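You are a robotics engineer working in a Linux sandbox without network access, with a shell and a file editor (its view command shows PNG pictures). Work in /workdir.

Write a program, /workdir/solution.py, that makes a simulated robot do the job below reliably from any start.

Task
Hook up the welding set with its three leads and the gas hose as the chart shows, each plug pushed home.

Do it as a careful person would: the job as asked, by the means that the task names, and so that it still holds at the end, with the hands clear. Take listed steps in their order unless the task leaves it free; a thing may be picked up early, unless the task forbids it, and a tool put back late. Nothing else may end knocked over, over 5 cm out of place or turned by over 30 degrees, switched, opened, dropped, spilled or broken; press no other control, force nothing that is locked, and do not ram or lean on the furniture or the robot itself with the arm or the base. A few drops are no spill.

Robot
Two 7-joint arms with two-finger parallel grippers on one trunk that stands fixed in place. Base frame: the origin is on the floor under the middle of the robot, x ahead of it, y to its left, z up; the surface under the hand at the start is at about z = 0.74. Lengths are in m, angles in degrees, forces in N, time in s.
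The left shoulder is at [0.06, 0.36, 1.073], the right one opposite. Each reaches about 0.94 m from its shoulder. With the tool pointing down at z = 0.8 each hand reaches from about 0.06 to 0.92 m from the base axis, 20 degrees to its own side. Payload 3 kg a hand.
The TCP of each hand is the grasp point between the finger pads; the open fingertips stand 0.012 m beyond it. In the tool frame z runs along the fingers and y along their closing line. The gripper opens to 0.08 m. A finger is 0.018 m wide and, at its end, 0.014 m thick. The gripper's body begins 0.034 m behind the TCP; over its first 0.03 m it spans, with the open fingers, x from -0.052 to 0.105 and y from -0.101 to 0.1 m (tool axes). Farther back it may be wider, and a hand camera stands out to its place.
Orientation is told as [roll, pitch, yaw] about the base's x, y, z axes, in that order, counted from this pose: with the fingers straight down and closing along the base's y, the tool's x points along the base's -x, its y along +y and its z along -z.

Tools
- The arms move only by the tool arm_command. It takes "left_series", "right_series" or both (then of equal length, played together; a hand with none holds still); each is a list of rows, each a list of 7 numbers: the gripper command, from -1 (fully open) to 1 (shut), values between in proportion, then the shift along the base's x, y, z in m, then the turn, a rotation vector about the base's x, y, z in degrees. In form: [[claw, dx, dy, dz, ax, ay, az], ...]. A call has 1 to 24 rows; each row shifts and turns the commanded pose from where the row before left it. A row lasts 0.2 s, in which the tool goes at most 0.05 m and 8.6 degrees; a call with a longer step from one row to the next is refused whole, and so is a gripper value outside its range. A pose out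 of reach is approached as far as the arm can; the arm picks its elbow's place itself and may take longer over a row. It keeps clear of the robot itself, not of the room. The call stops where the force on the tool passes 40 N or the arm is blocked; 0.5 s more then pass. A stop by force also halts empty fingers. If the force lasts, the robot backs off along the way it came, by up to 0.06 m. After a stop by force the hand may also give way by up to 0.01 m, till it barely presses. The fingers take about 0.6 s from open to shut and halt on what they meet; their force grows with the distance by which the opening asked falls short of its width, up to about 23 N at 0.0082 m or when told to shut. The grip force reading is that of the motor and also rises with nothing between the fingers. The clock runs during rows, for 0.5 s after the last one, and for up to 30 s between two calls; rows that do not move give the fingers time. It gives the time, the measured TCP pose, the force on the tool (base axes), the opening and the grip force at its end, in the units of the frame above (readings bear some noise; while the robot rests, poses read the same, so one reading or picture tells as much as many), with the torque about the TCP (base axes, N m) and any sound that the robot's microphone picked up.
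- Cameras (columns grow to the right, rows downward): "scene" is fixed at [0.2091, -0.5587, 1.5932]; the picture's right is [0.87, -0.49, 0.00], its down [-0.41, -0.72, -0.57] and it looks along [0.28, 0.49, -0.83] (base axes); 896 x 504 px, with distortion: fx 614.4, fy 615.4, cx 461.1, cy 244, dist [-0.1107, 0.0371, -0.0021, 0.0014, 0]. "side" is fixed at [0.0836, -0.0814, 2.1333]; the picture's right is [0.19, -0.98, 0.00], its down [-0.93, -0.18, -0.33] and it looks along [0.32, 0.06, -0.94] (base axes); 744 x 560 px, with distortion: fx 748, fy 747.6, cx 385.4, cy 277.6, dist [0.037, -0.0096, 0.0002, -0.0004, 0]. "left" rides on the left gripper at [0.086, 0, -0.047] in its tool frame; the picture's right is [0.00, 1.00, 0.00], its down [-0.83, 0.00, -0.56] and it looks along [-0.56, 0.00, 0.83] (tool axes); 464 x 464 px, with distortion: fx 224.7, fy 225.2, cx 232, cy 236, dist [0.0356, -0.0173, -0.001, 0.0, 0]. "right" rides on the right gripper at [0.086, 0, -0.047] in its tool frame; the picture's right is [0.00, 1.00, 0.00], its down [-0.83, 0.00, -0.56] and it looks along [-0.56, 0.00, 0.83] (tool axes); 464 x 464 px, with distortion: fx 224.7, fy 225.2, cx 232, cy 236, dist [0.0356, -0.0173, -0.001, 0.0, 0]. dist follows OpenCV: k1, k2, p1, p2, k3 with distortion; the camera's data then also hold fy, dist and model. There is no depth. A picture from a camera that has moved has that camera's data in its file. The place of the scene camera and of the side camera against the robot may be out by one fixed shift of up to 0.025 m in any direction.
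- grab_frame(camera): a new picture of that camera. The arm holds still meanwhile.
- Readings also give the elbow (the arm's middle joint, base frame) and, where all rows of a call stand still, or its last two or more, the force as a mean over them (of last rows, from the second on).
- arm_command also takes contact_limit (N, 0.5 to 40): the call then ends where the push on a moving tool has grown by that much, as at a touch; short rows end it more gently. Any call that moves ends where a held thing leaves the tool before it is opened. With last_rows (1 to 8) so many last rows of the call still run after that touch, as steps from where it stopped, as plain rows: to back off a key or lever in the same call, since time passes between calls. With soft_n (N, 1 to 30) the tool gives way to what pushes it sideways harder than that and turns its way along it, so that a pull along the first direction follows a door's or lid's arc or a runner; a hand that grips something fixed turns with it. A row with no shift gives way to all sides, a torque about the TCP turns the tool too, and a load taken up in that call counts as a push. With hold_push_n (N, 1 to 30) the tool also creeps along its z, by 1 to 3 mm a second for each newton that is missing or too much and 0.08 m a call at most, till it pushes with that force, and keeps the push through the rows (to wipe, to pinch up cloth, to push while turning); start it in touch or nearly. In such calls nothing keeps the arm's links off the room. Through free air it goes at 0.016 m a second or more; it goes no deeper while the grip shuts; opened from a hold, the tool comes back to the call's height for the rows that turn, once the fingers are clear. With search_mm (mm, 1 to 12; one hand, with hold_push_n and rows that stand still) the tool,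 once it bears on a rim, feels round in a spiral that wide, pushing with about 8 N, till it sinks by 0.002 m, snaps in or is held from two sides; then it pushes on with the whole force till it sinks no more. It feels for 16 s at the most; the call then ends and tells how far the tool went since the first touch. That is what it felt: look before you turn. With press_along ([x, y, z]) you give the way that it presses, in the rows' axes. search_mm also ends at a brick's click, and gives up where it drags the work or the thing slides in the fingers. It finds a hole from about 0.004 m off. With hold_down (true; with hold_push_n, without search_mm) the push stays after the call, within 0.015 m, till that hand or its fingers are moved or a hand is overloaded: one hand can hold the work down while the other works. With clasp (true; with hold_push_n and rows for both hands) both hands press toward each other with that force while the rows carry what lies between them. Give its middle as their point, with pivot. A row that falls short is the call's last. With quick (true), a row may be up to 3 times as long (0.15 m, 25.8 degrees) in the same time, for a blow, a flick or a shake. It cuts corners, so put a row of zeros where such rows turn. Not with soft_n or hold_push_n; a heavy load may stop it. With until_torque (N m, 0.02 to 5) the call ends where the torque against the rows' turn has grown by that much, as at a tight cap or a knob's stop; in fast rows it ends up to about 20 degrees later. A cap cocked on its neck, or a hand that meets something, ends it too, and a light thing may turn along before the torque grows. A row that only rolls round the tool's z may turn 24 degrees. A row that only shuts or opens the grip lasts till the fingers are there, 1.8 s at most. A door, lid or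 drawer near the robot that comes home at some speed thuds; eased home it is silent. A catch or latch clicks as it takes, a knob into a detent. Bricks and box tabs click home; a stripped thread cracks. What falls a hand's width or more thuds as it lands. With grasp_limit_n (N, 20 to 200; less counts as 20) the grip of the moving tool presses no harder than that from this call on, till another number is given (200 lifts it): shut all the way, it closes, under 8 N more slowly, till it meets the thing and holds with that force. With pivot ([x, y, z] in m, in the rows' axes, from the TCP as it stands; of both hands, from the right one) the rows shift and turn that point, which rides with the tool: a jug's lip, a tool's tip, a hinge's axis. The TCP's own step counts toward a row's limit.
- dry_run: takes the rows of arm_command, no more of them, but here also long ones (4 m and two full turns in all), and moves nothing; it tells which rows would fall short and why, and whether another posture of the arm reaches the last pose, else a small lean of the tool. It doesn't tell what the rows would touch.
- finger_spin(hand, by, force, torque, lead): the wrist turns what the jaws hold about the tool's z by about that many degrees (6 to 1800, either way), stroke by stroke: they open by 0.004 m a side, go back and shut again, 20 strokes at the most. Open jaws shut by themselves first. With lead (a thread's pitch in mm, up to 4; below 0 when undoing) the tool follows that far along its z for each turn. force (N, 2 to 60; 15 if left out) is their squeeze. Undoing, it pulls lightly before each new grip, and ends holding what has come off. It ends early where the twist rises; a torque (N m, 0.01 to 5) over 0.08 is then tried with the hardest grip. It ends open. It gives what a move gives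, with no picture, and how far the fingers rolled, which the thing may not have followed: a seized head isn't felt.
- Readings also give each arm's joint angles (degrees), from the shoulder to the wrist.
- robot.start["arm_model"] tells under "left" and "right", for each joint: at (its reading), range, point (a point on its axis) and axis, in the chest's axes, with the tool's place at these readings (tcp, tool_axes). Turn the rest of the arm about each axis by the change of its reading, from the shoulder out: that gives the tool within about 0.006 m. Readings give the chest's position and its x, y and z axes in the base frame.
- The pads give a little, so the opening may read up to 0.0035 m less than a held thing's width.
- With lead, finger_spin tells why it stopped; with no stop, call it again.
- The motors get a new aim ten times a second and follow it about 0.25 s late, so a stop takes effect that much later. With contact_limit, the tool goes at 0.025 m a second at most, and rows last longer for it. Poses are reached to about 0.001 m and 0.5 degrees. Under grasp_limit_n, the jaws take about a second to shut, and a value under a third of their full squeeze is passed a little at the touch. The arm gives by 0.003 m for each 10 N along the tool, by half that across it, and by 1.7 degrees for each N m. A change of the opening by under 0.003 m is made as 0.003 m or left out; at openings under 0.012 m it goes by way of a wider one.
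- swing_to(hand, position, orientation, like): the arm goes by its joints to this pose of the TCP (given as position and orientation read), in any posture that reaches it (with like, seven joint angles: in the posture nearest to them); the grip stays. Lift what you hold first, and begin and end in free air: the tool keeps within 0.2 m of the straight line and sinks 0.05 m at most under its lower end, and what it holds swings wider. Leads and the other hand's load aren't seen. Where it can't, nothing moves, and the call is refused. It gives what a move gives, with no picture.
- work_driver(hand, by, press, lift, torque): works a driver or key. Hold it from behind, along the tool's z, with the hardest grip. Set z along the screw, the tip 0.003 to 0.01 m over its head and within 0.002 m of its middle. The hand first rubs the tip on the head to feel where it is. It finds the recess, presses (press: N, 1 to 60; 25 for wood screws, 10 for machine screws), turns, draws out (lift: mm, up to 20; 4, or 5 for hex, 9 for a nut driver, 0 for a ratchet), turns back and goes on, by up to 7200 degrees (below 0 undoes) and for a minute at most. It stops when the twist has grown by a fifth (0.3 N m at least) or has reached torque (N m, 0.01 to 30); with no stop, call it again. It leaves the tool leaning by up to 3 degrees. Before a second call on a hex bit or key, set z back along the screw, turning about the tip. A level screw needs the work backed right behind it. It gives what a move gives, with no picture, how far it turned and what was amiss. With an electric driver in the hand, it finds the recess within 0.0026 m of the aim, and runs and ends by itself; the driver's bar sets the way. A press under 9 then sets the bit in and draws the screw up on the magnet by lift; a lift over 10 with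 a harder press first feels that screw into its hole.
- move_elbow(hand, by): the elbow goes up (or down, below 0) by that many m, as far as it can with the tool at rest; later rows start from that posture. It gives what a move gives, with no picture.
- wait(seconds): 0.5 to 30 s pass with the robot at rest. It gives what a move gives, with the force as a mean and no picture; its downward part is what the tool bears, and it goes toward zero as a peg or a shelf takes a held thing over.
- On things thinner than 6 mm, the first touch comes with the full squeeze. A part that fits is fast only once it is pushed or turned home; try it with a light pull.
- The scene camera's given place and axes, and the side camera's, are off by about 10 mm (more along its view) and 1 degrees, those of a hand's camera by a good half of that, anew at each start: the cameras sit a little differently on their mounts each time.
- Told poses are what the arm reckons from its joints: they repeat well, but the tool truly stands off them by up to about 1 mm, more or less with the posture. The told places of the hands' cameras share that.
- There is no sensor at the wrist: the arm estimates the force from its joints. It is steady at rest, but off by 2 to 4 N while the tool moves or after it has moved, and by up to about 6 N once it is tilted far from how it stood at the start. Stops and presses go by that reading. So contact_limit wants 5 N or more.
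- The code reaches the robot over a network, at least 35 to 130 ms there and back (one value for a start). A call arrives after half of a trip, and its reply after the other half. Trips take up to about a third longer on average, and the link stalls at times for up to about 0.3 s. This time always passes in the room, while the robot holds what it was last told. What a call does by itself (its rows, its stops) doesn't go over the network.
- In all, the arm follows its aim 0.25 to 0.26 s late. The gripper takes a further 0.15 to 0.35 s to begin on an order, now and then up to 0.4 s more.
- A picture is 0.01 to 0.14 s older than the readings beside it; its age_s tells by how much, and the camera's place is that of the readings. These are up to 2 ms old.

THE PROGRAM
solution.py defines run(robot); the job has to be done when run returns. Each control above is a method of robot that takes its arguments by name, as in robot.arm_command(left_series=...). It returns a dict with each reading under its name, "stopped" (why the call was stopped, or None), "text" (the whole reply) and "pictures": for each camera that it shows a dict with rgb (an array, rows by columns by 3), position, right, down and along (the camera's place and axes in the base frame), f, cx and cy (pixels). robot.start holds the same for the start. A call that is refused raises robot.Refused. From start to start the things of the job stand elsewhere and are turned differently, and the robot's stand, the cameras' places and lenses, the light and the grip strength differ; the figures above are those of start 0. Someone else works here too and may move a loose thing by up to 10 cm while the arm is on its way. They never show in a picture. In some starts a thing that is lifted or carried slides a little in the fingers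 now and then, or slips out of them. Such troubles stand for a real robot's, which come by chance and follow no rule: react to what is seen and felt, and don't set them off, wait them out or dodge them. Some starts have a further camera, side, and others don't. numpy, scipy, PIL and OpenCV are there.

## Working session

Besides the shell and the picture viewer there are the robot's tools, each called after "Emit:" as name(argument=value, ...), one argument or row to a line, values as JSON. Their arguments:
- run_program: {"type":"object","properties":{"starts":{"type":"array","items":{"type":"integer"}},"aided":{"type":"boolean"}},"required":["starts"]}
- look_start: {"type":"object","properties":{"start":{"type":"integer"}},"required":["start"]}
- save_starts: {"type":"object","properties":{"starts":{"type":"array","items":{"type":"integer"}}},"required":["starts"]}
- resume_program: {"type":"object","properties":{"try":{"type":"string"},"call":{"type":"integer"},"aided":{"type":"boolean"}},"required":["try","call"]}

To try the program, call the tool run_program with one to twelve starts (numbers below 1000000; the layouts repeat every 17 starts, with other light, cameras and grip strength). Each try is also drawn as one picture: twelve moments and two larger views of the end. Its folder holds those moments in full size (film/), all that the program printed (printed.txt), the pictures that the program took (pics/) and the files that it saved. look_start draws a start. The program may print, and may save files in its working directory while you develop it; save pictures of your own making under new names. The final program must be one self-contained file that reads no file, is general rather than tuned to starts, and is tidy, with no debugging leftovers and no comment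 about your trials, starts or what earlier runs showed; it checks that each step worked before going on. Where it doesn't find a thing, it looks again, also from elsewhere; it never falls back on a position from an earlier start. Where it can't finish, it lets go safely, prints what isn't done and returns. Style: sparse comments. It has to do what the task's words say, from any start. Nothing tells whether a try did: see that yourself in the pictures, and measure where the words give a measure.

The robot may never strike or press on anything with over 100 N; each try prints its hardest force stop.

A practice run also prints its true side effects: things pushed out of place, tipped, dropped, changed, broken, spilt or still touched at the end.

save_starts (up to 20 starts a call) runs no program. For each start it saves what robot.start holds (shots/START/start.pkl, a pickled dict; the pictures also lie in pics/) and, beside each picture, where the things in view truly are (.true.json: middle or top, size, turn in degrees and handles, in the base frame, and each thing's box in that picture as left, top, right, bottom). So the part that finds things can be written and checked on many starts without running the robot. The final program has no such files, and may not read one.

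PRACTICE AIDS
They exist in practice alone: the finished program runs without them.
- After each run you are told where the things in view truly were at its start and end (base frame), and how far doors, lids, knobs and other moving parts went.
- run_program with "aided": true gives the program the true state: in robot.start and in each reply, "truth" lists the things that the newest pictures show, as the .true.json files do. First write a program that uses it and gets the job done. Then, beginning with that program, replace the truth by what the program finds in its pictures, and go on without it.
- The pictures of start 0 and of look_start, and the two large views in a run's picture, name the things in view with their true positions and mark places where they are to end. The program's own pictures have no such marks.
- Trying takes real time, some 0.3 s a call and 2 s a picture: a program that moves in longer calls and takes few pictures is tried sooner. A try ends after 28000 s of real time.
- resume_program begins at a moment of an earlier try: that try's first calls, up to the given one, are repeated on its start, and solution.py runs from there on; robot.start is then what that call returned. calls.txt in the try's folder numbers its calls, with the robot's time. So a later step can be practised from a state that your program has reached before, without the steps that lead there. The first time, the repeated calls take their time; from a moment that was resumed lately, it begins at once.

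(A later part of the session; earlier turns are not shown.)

View /workdir/v/side0.png

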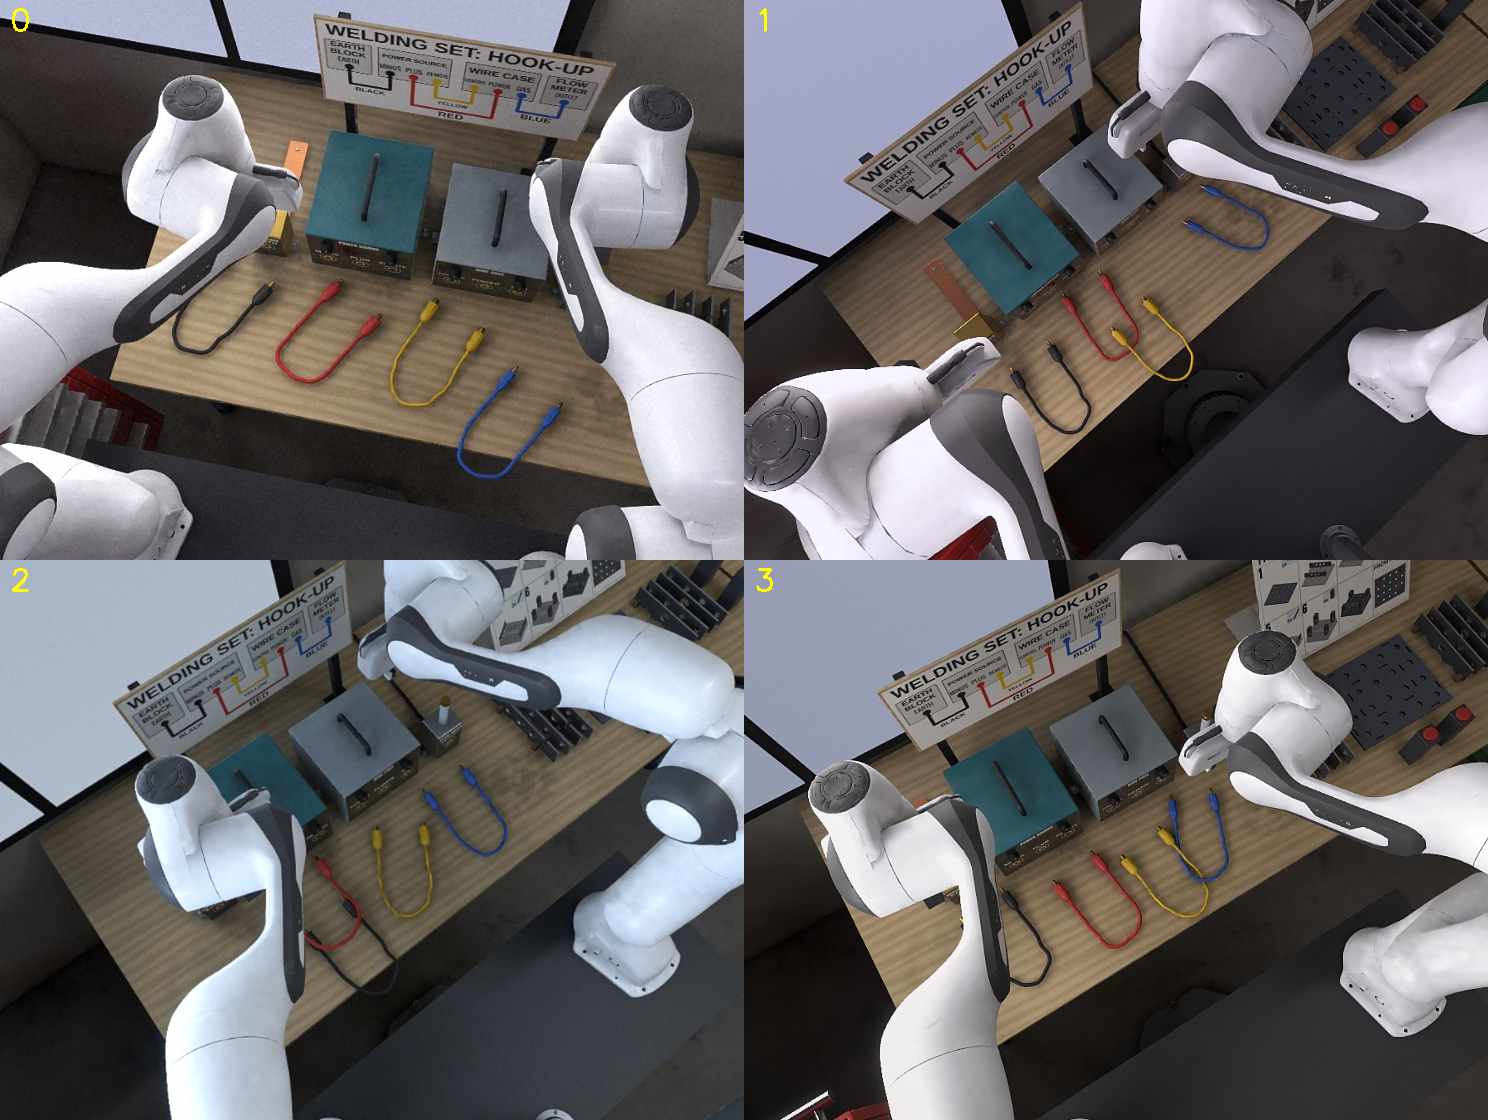

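View /workdir/v/side4.png

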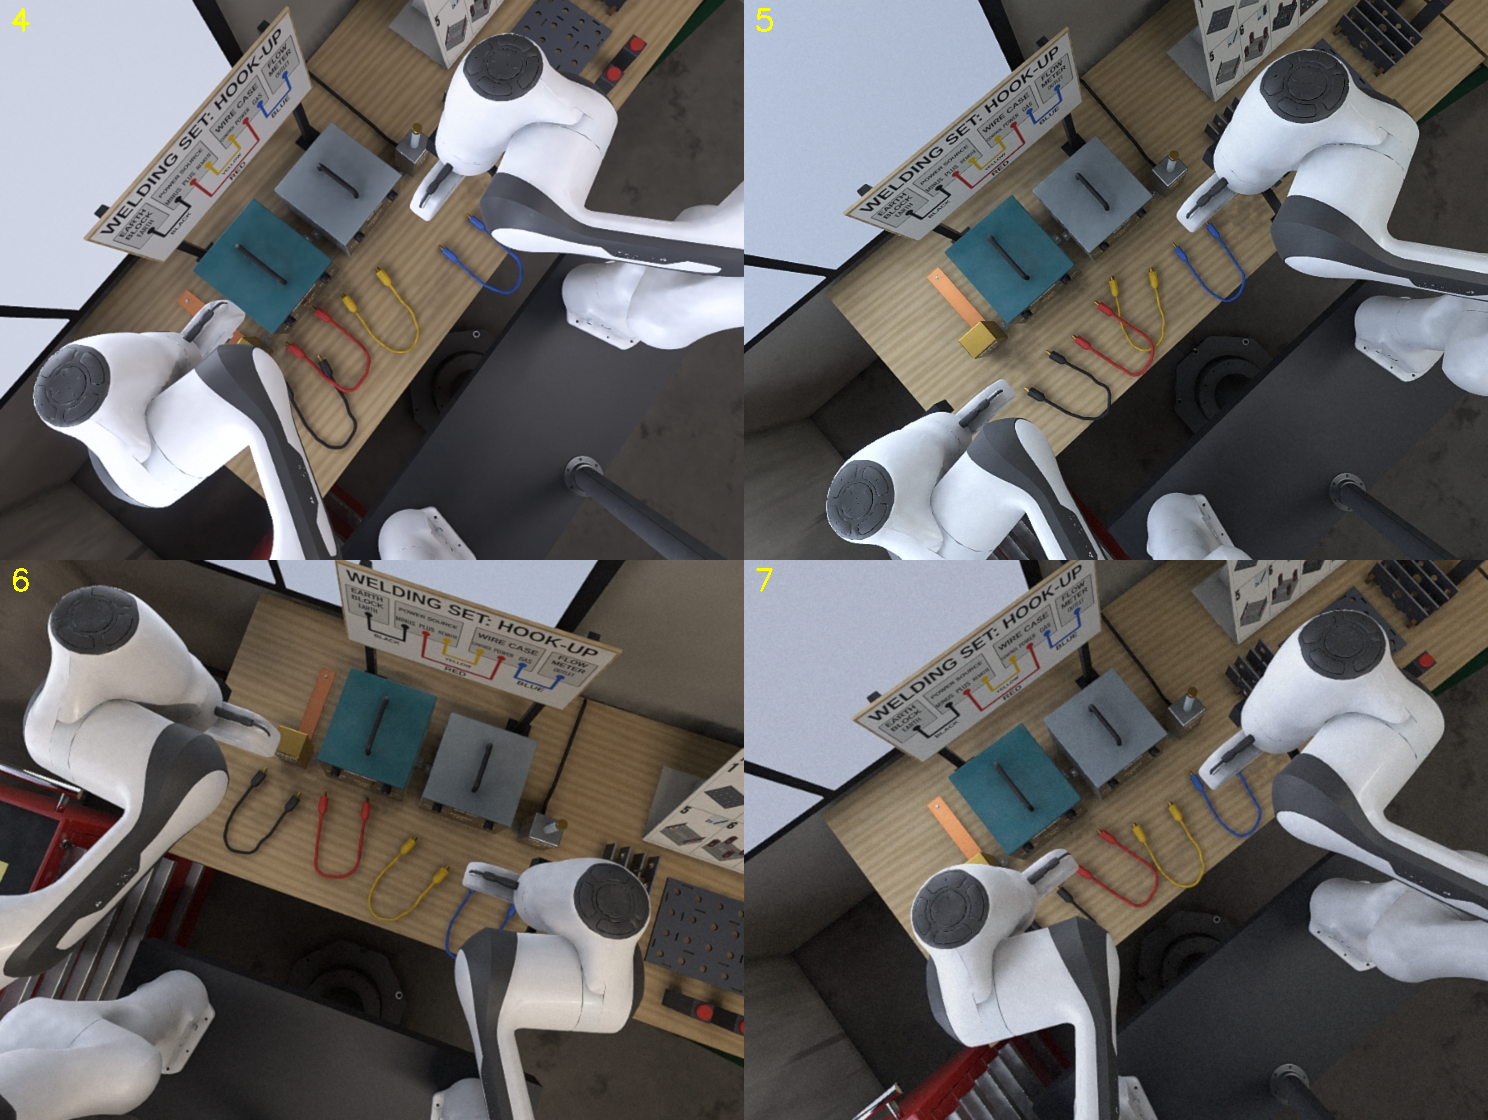

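View /workdir/v/side8.png

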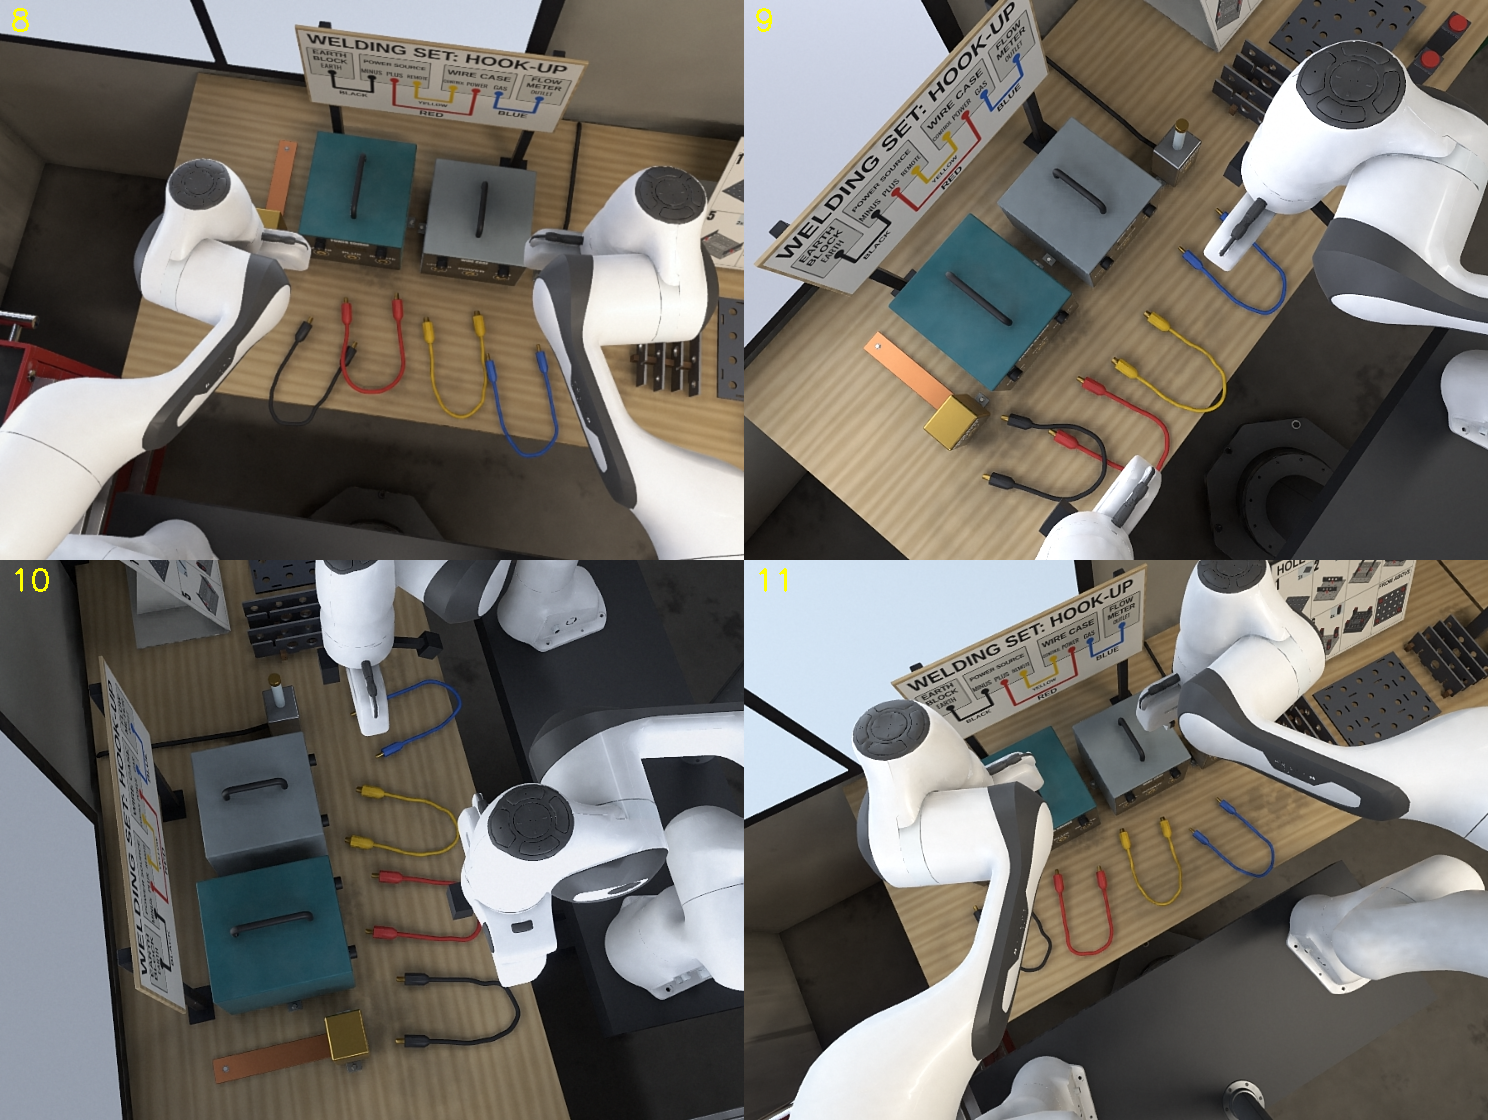

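View /workdir/v/side12.png

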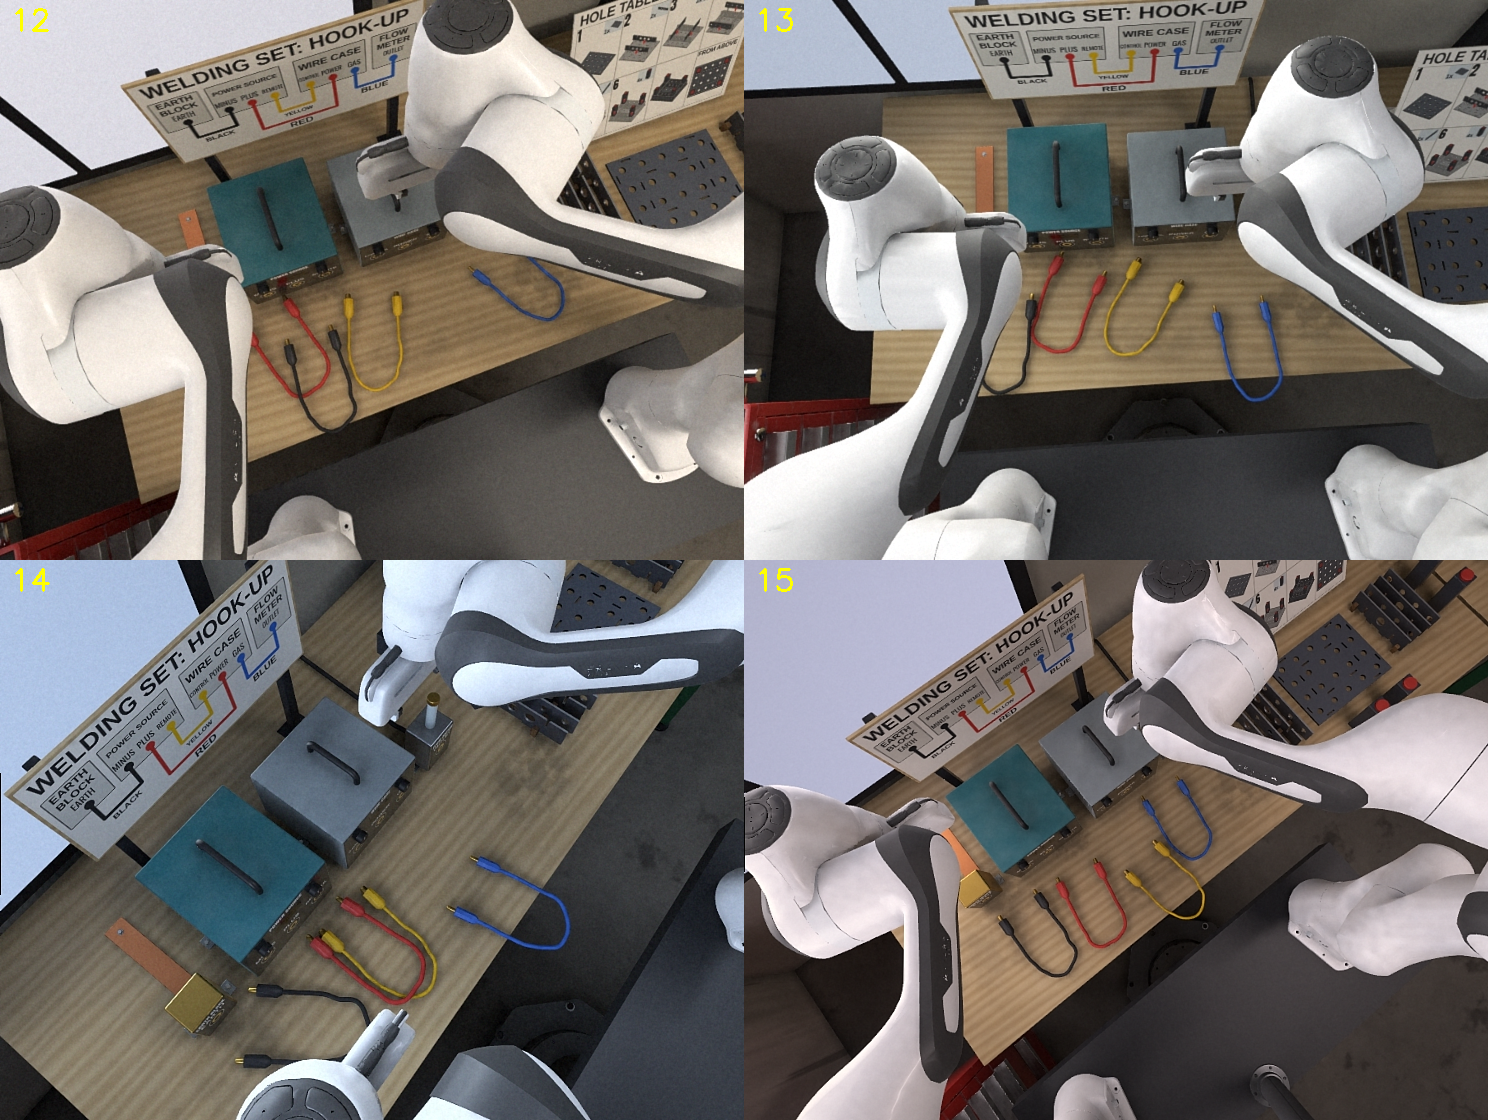

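```bash
cd /workdir; python3 -c "
import json,glob
for s in range(17):
    T={}
    for f in glob.glob(f'shots/{s}/pics/*.true.json'):
        for t in json.load(open(f))['things']:
            T[(t['name'],tuple(t['centre']))]=t
    print(s,' | '.join(f\"{k[0][:3]} {k[1][0]:.2f},{k[1][1]:.2f},{k[1][2]:.3f} {t['yaw']+90:.0f}\" for k,t in sorted(T.items()) if 'plug' in k[0]), set(k[0] for k in T if 'plug' not in k[0] and 'lead' not in k[0] and 'hose' not in k[0]))
"
python3 -c "
import pickle, numpy as np, cv2
d=pickle.load(open('shots/0/start.pkl','rb'))
im=d['pictures']['scene']['rgb'][:,:,::-1]
cv2.imwrite('v/a.png',cv2.resize(im[0:400,380:880],None,fx=2.6,fy=2.6,interpolation=cv2.INTER_CUBIC))
"
```

```text
0 bla 0.49,0.24,0.750 -29 | bla 0.54,0.34,0.750 -29 | blu 0.37,-0.33,0.748 -30 | blu 0.42,-0.24,0.748 -30 | red 0.47,0.03,0.750 -31 | red 0.53,0.12,0.750 -31 | yel 0.48,-0.17,0.750 -23 | yel 0.52,-0.08,0.750 -23 {'long rib'}
1 bla 0.57,0.21,0.750 -5 | bla 0.58,0.31,0.750 -6 | blu 0.58,-0.24,0.748 23 | blu 0.62,-0.34,0.748 23 | red 0.62,0.01,0.750 -8 | red 0.63,0.11,0.750 -8 | yel 0.50,0.07,0.750 4 | yel 0.50,-0.03,0.750 4 set()
2 bla 0.41,0.15,0.750 4 | bla 0.42,0.04,0.750 4 | blu 0.50,-0.35,0.748 -4 | blu 0.51,-0.25,0.748 -4 | red 0.53,0.04,0.750 -3 | red 0.53,0.14,0.750 -3 | yel 0.45,-0.18,0.750 -33 | yel 0.51,-0.10,0.750 -33 set()
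3 bla 0.56,0.34,0.750 7 | bla 0.58,0.24,0.750 7 | blu 0.54,-0.27,0.748 -20 | blu 0.57,-0.18,0.748 -24 | red 0.54,0.13,0.750 8 | red 0.55,0.03,0.750 8 | yel 0.51,-0.02,0.750 8 | yel 0.52,-0.13,0.750 9 set()
4 bla 0.46,0.17,0.750 -21 | bla 0.50,0.27,0.750 -21 | blu 0.39,-0.33,0.748 -3 | blu 0.39,-0.22,0.748 -3 | red 0.54,0.19,0.750 1 | red 0.54,0.08,0.750 2 | yel 0.48,-0.08,0.750 -15 | yel 0.51,0.02,0.750 -15 set()
5 bla 0.53,0.41,0.750 18 | bla 0.56,0.31,0.750 18 | blu 0.53,-0.20,0.748 -6 | blu 0.54,-0.10,0.748 -7 | red 0.54,0.24,0.750 13 | red 0.57,0.14,0.751 13 | yel 0.54,-0.01,0.750 -30 | yel 0.59,0.09,0.750 -29 set()
6 bla 0.59,0.27,0.750 -17 | bla 0.62,0.37,0.750 -17 | blu 0.53,-0.31,0.748 -13 | blu 0.55,-0.21,0.748 -13 | red 0.61,0.20,0.750 11 | red 0.63,0.10,0.750 11 | yel 0.54,-0.12,0.750 -23 | yel 0.58,-0.03,0.750 -23 set()
7 bla 0.49,0.24,0.750 8 | bla 0.50,0.14,0.750 8 | blu 0.50,-0.39,0.748 -9 | blu 0.52,-0.29,0.748 -9 | red 0.52,0.07,0.750 17 | red 0.55,-0.03,0.750 17 | yel 0.49,-0.20,0.750 -8 | yel 0.50,-0.09,0.750 -8 set()
8 bla 0.48,0.10,0.750 -21 | bla 0.52,0.20,0.750 -21 | blu 0.50,-0.19,0.748 18 | blu 0.53,-0.28,0.748 19 | red 0.57,0.12,0.751 11 | red 0.59,0.01,0.753 13 | yel 0.56,-0.05,0.750 16 | yel 0.58,-0.15,0.750 16 set()
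9 bla 0.64,0.30,0.750 23 | bla 0.68,0.20,0.750 23 | blu 0.61,-0.33,0.748 -6 | blu 0.62,-0.23,0.748 -6 | red 0.60,0.17,0.750 11 | red 0.62,0.07,0.750 11 | yel 0.59,0.01,0.750 4 | yel 0.59,-0.10,0.750 4 set()
10 bla 0.48,0.33,0.750 -13 | bla 0.50,0.43,0.750 -13 | blu 0.42,-0.11,0.748 16 | blu 0.45,-0.21,0.748 16 | red 0.48,0.14,0.750 -18 | red 0.51,0.24,0.750 -18 | yel 0.47,-0.04,0.750 -23 | yel 0.52,0.06,0.750 -24 set()
11 bla 0.47,0.32,0.750 4 | bla 0.48,0.22,0.750 6 | blu 0.38,-0.22,0.748 19 | blu 0.41,-0.32,0.748 19 | red 0.41,0.03,0.750 -16 | red 0.45,0.13,0.750 -19 | yel 0.44,-0.16,0.750 -13 | yel 0.46,-0.06,0.750 -13 set()
12 bla 0.40,0.19,0.750 -1 | bla 0.40,0.28,0.751 -4 | blu 0.42,-0.15,0.748 29 | blu 0.47,-0.24,0.748 29 | red 0.47,0.35,0.750 16 | red 0.49,0.25,0.750 16 | yel 0.42,0.04,0.750 -17 | yel 0.45,0.14,0.750 -17 set()
13 bla 0.45,0.31,0.750 -6 | bla 0.47,0.41,0.750 -6 | blu 0.40,-0.09,0.748 8 | blu 0.42,-0.19,0.748 9 | red 0.50,0.16,0.750 -28 | red 0.55,0.25,0.750 -29 | yel 0.47,-0.01,0.750 -32 | yel 0.52,0.08,0.750 -32 set()
14 bla 0.59,0.37,0.750 36 | bla 0.65,0.28,0.750 34 | blu 0.46,-0.03,0.748 11 | blu 0.48,-0.13,0.748 11 | red 0.63,0.17,0.750 -2 | red 0.63,0.08,0.750 5 | yel 0.60,0.04,0.750 -5 | yel 0.62,0.15,0.750 -4 {'long rib'}
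15 bla 0.50,0.16,0.750 -1 | bla 0.50,0.26,0.750 -1 | blu 0.51,-0.30,0.748 -8 | blu 0.52,-0.19,0.748 -8 | red 0.47,0.00,0.750 -11 | red 0.49,0.10,0.750 -11 | yel 0.40,-0.05,0.750 8 | yel 0.41,-0.15,0.750 8 set()
16 bla 0.62,0.25,0.750 3 | bla 0.63,0.15,0.750 3 | blu 0.58,-0.37,0.748 -28 | blu 0.63,-0.28,0.748 -28 | red 0.65,-0.03,0.750 -1 | red 0.65,0.07,0.750 -1 | yel 0.62,-0.11,0.750 2 | yel 0.62,-0.22,0.751 3 {'long rib', 'long apron'}
```

View /workdir/v/a.png

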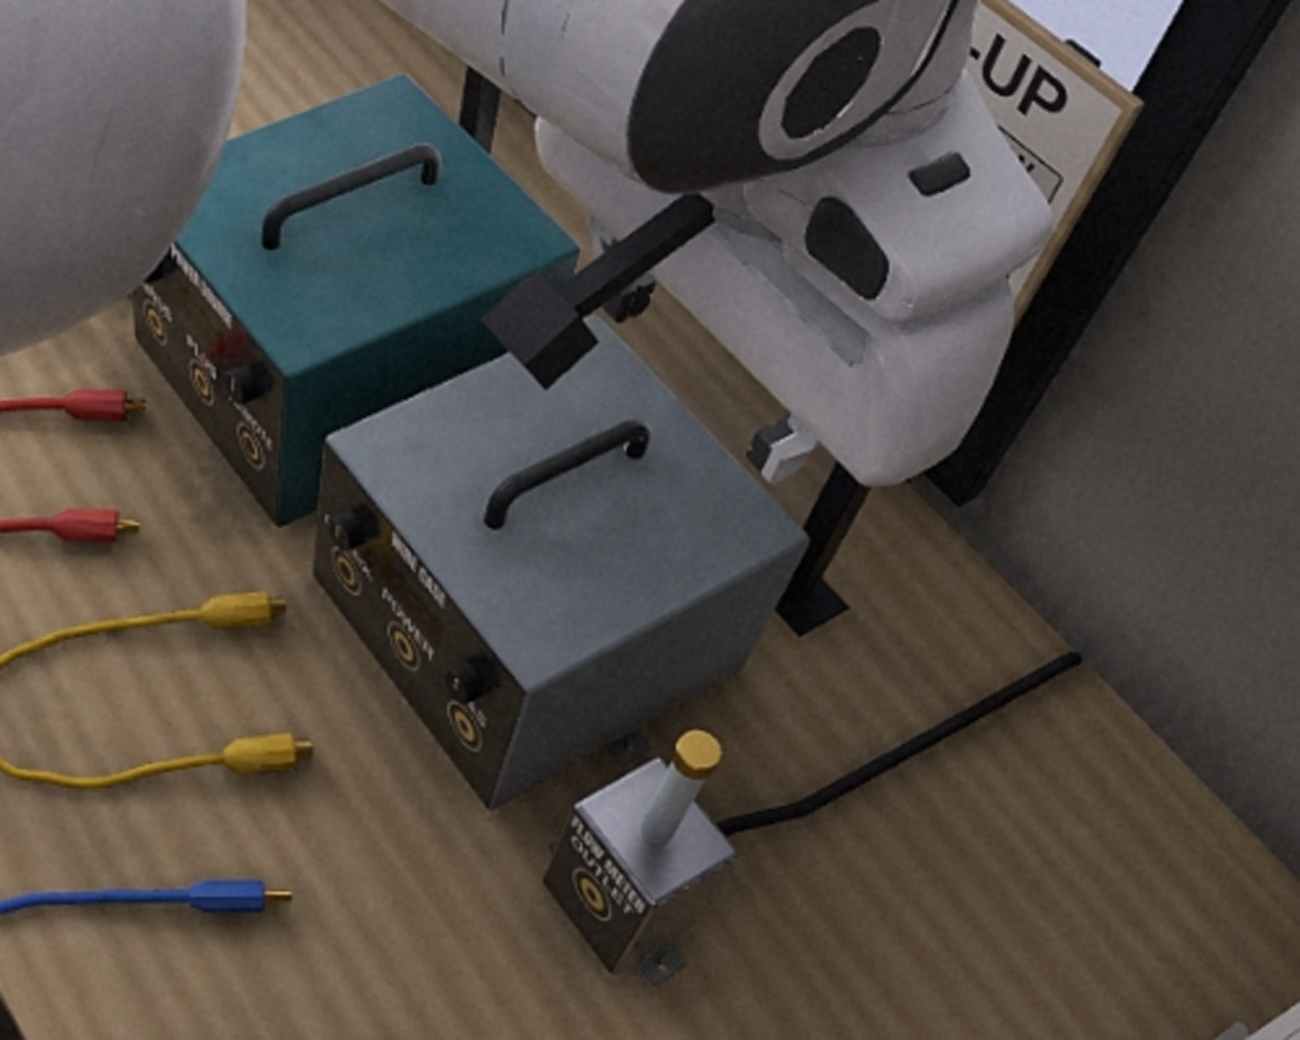

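```bash
cd /workdir; cat > lib0.py <<'EOF'
import numpy as np, cv2, pickle, math
from scipy.spatial.transform import Rotation as Rot
R0=np.diag([-1.,1,-1])
def rot(rpy): return Rot.from_euler('xyz',rpy,degrees=True)
class Bot:
    def __init__(s,robot):
        s.r=robot; s.last=robot.start; s.grip={'left':-1,'right':-1}
    def pose(s,h): return np.array(s.last[h+'_position']), rot(s.last[h+'_orientation'])
    def rows(s,h,p,rpy,step=0.045,ang=8):
        p0,r0=s.pose(h); d=np.array(p)-p0; rv=(rot(rpy)*r0.inv()).as_rotvec(degrees=True)
        n=max(1,math.ceil(np.linalg.norm(d)/step),math.ceil(np.linalg.norm(rv)/ang))
        return [[s.grip[h],*(d/n),*(rv/n)]]*n
    def go(s,h,p,rpy,**k):
        rows=s.rows(h,p,rpy,k.pop('step',0.045))
        rows=[[float(x) for x in r] for r in rows]
        for i in range(0,len(rows),24):
            s.last=s.r.arm_command(**{h+'_series':rows[i:i+24]},**k)
        print(h,'go',np.round(p,4),rpy,'->',s.last[h+'_position'],s.last[h+'_orientation'],s.last[h+'_ft_force'],s.last['stopped'],list(s.last.get('pictures',{})))
        return s.last
    def pic(s,c):
        r=s.r.grab_frame(camera=c); return r['pictures'][c]
EOF
cat lib0.py > solution.py; cat >> solution.py <<'EOF'
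def run(robot):
    b=Bot(robot)
    b.go('right',[0.45,-0.35,1.1],[0,0,0])
    print(b.last['text'])
    b.go('left',[0.45,0.15,1.0],[0,0,0]); r=robot.grab_frame(camera='left'); print(r['text']); print(list(r))
    b.go('left',[0.47,0.27,0.88],[0,-20,0]); b.pic('left')
    b.go('left',[0.50,0.27,0.82],[0,-20,0]); b.pic('left')
    b.go('left',[0.50,0.10,0.82],[0,-20,0]); b.pic('left')
    b.go('left',[0.50,0.10,0.82],[0,-35,0]); b.pic('left')
    b.go('left',[0.53,0.116,0.79],[0,0,-31]); b.pic('left')
    b.go('left',[0.45,0.2,0.95],[0,0,0]); b.pic('left')
    b.go('right',[0.50,-0.10,0.82],[0,-20,0]); b.pic('right')
    b.go('right',[0.50,-0.26,0.82],[0,-20,0]); b.pic('right')
    b.go('right',[0.52,-0.078,0.80],[0,0,-23]); b.pic('right')
    b.go('right',[0.43,-0.244,0.80],[0,0,-30]); b.pic('right')
    b.go('right',[0.45,-0.12,0.95],[0,0,0]);
    b.go('right',[0.45,-0.12,0.95],[50,0,90]); b.pic('right')
EOF
```

```text
(no output)
```

Emit:
run_program(
  starts=[0],
  aided=true,
)

```text
start 0: the program ran to its end; ended at 33 s after 26 calls; force stops 2, the hardest at 132 N; side effects: none; picture: runs/002_start0/film.png
truly, at the start (base frame, m): black lead middle [0.421, 0.343, 0.746]; black plug middle [0.544, 0.336, 0.75], turned -119.0 degrees; black plug middle [0.494, 0.245, 0.75], turned -119.0 degrees; red lead middle [0.404, 0.129, 0.746]; red plug middle [0.525, 0.116, 0.75], turned -121.0 degrees; red plug middle [0.471, 0.027, 0.75], turned -121.0 degrees; yellow lead middle [0.399, -0.083, 0.745]; yellow plug middle [0.521, -0.078, 0.75], turned -113.0 degrees; yellow plug middle [0.48, -0.173, 0.75], turned -113.0 degrees; blue hose middle [0.296, -0.233, 0.745]; blue plug middle [0.419, -0.244, 0.748], turned -120.0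 degrees; blue plug middle [0.367, -0.334, 0.748], turned -120.0 degrees; long rib middle [0.52, -0.524, 0.769], turned 0.0 degrees
truly, at the end (base frame, m): black lead middle [0.421, 0.343, 0.746]; black plug middle [0.544, 0.336, 0.75], turned -119.0 degrees; black plug middle [0.494, 0.245, 0.75], turned -119.0 degrees; red lead middle [0.404, 0.129, 0.746]; red plug middle [0.525, 0.116, 0.75], turned -121.0 degrees; red plug middle [0.471, 0.027, 0.75], turned -121.0 degrees; yellow lead middle [0.399, -0.083, 0.745]; yellow plug middle [0.521, -0.078, 0.75], turned -113.0 degrees; yellow plug middle [0.48, -0.173, 0.75], turned -113.0 degrees; blue hose middle [0.296, -0.233, 0.745]; blue plug middle [0.419, -0.244, 0.748], turned -120.0 degrees; blue plug middle [0.367, -0.334, 0.748], turned -120.0 degrees; long rib middle [0.52, -0.524, 0.769], turned 0.0 degrees
 0.0]
left_ft_force: [-0.4, 0.2, -0.9]
left_ft_torque: [0.06, 0.09, 0.05]
left_opening: 0.0799
left_finger_force: 0.0
left_joint angles: [7.7, -13.7, 6.8, 127.7, 1.8, 65.9, 13.7]
left_elbow: [0.064, 0.3499, 1.3989]
right_position: [0.4512, -0.3502, 1.1]
right_orientation: [0.0, 0.0, 0.1]
right_ft_force: [0.3, 0.2, -0.1]
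right_ft_torque: [-0.14, -0.03, -0.16]
right_opening: 0.0799
right_finger_force: 0.1
right_joint angles: [2.3, -28.9, -0.7, 143.1, -0.4, 65.8, 1.7]
right_elbow: [-0.02, -0.364, 1.39]
right joints allow a turn about the tool's z of: [170.0, -270.0]
chest position: [0.0001, -0.0, 1.0731]
chest axes: [[1.0, 0.0, 0.0], [0.0, 1.0, 0.0], [0.0, 0.0, 1.0]]
left go [0.45 0.15 1.  ] [0, 0, 0] -> [0.4502, 0.1497, 0.9994] [0.1, 0.0, 0.0] [-1.4, -0.8, -0.1] None []
taken
['stopped', 'text', 'taken', 'truth', 'pictures']
left go [0.47 0.27 0.88] [0, -20, 0] -> [0.4696, 0.2705, 0.8814] [-0.1, -20.1, 0.1] [-2.1, -0.1, -1.7] None []
left go [0.5  0.27 0.82] [0, -20, 0] -> [0.5003, 0.2699, 0.8197] [-0.2, -20.1, 0.1] [-1.7, -0.9, -2.2] None []
left go [0.5  0.1  0.82] [0, -20, 0] -> [0.4995, 0.0994, 0.8199] [0.3, -19.7, -0.3] [-3.8, 0.9, -0.4] None []
left go [0.5  0.1  0.82] [0, -35, 0] -> [0.5005, 0.1001, 0.8198] [0.1, -35.2, 0.1] [-4.7, -0.5, -0.9] None []
left go [0.53  0.116 0.79 ] [0, 0, -31] -> [0.5256, 0.1151, 0.7932] [1.4, -5.0, -26.9] [-1.2, 0.4, 0.2] stopped in row 6 (left hand): the force on the tool passed its limit at 40 N (the readings are from after the stop); the commanded pose is now the measured one []
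left go [0.45 0.2  0.95] [0, 0, 0] -> [0.4504, 0.1995, 0.9503] [-0.1, -0.2, 0.2] [-2.6, -0.6, -1.8] None []
right go [ 0.5  -0.1   0.82] [0, -20, 0] -> [0.5001, -0.1006, 0.8202] [0.1, -20.1, -0.3] [-1.5, -0.6, -2.1] None []
right go [ 0.5  -0.26  0.82] [0, -20, 0] -> [0.4995, -0.2602, 0.82] [-0.2, -20.0, 0.4] [-2.1, -1.5, -1.8] None []
right go [ 0.52  -0.078  0.8  ] [0, 0, -23] -> [0.5171, -0.0901, 0.8021] [0.9, -1.8, -21.8] [-5.1, -0.9, 3.0] stopped in row 5 (right hand): the force on the tool passed its limit at 132 N (the readings are from after the stop); the commanded pose is now the measured one []
right go [ 0.43  -0.244  0.8  ] [0, 0, -30] -> [0.4306, -0.2446, 0.8004] [0.0, -0.3, -30.4] [-1.8, -1.0, -0.6] None []
right go [ 0.45 -0.12  0.95] [0, 0, 0] -> [0.4506, -0.1206, 0.9493] [-0.3, 0.3, 0.2] [0.1, -0.1, 0.1] None []
right go [ 0.45 -0.12  0.95] [50, 0, 90] -> [0.4497, -0.1208, 0.9512] [50.2, -0.1, 90.0] [-0.8, 0.2, 0.5] None []
```

```bash
cd /workdir; ls runs/002_start0 runs/002_start0/pics runs/002_start0/film; cat runs/002_start0/calls.txt | cut -c1-150 | head -30; cat > mont.py <<'EOF'
import sys,cv2,numpy as np
def mont(files,out,cols=3,scale=1.0,rot=True):
    ims=[]
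    for f in files:
        im=cv2.imread(f) if isinstance(f,str) else f.copy()
        if rot: im=cv2.rotate(im,cv2.ROTATE_180)
        if scale!=1: im=cv2.resize(im,None,fx=scale,fy=scale,interpolation=cv2.INTER_CUBIC)
        if isinstance(f,str): cv2.putText(im,f.split('/')[-1][:-4],(5,18),0,.55,(0,255,255),1)
        ims.append(im)
    h=max(i.shape[0] for i in ims); w=max(i.shape[1] for i in ims)
    ims=[cv2.copyMakeBorder(i,0,h-i.shape[0],0,w-i.shape[1],0) for i in ims]
    while len(ims)%cols: ims.append(np.zeros_like(ims[0]))
    cv2.imwrite(out,np.vstack([np.hstack(ims[i:i+cols]) for i in range(0,len(ims),cols)]))
if __name__=='__main__':
    mont(sys.argv[4:],sys.argv[1],int(sys.argv[2]),float(sys.argv[3]))
EOF
```

```text
runs/002_start0:
calls.txt
film
film.png
pics
printed.txt
solution.py

runs/002_start0/film:
00_0s.png
01_6s.png
02_6s.png
03_13s.png
04_13s.png
05_20s.png
06_20s.png
07_25s.png
08_25s.png
09_33s.png
10_33s.png
11_33s.png

runs/002_start0/pics:
000_left.json
000_left.png
000_right.json
000_right.png
000_scene.json
000_scene.png
000_side.json
000_side.png
003_left.json
003_left.png
006_left.json
006_left.png
008_left.json
008_left.png
010_left.json
010_left.png
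013_left.json
013_left.png
015_left.json
015_left.png
017_left.json
017_left.png
020_right.json
020_right.png
022_right.json
022_right.png
024_right.json
024_right.png
027_right.json
027_right.png
031_right.json
031_right.png
1 2.2 s arm_command
2 3.6 s arm_command
3 3.8 s grab_frame
4 5.7 s arm_command
5 5.9 s grab_frame
6 7.1 s arm_command
7 7.2 s grab_frame
8 8.7 s arm_command
9 8.8 s grab_frame
10 12.5 s arm_command
11 12.7 s grab_frame
12 14.6 s arm_command
13 14.8 s grab_frame
14 17.2 s arm_command
15 17.4 s grab_frame
16 19.8 s arm_command
17 19.9 s grab_frame
18 22.5 s arm_command
19 22.6 s grab_frame
20 24.6 s arm_command
21 25.3 s grab_frame
22 26.7 s arm_command
23 26.9 s grab_frame
24 29.4 s arm_command
25 32.6 s arm_command
26 32.8 s grab_frame
```

```bash
cd /workdir; P=runs/002_start0/pics; python3 mont.py v/a.png 3 1.15 $P/003_left.png $P/006_left.png $P/008_left.png $P/010_left.png $P/013_left.png $P/015_left.png;  python3 mont.py v/b.png 3 1.15 $P/017_left.png $P/020_right.png $P/022_right.png $P/024_right.png $P/027_right.png $P/031_right.png
```

```text
(no output)
```

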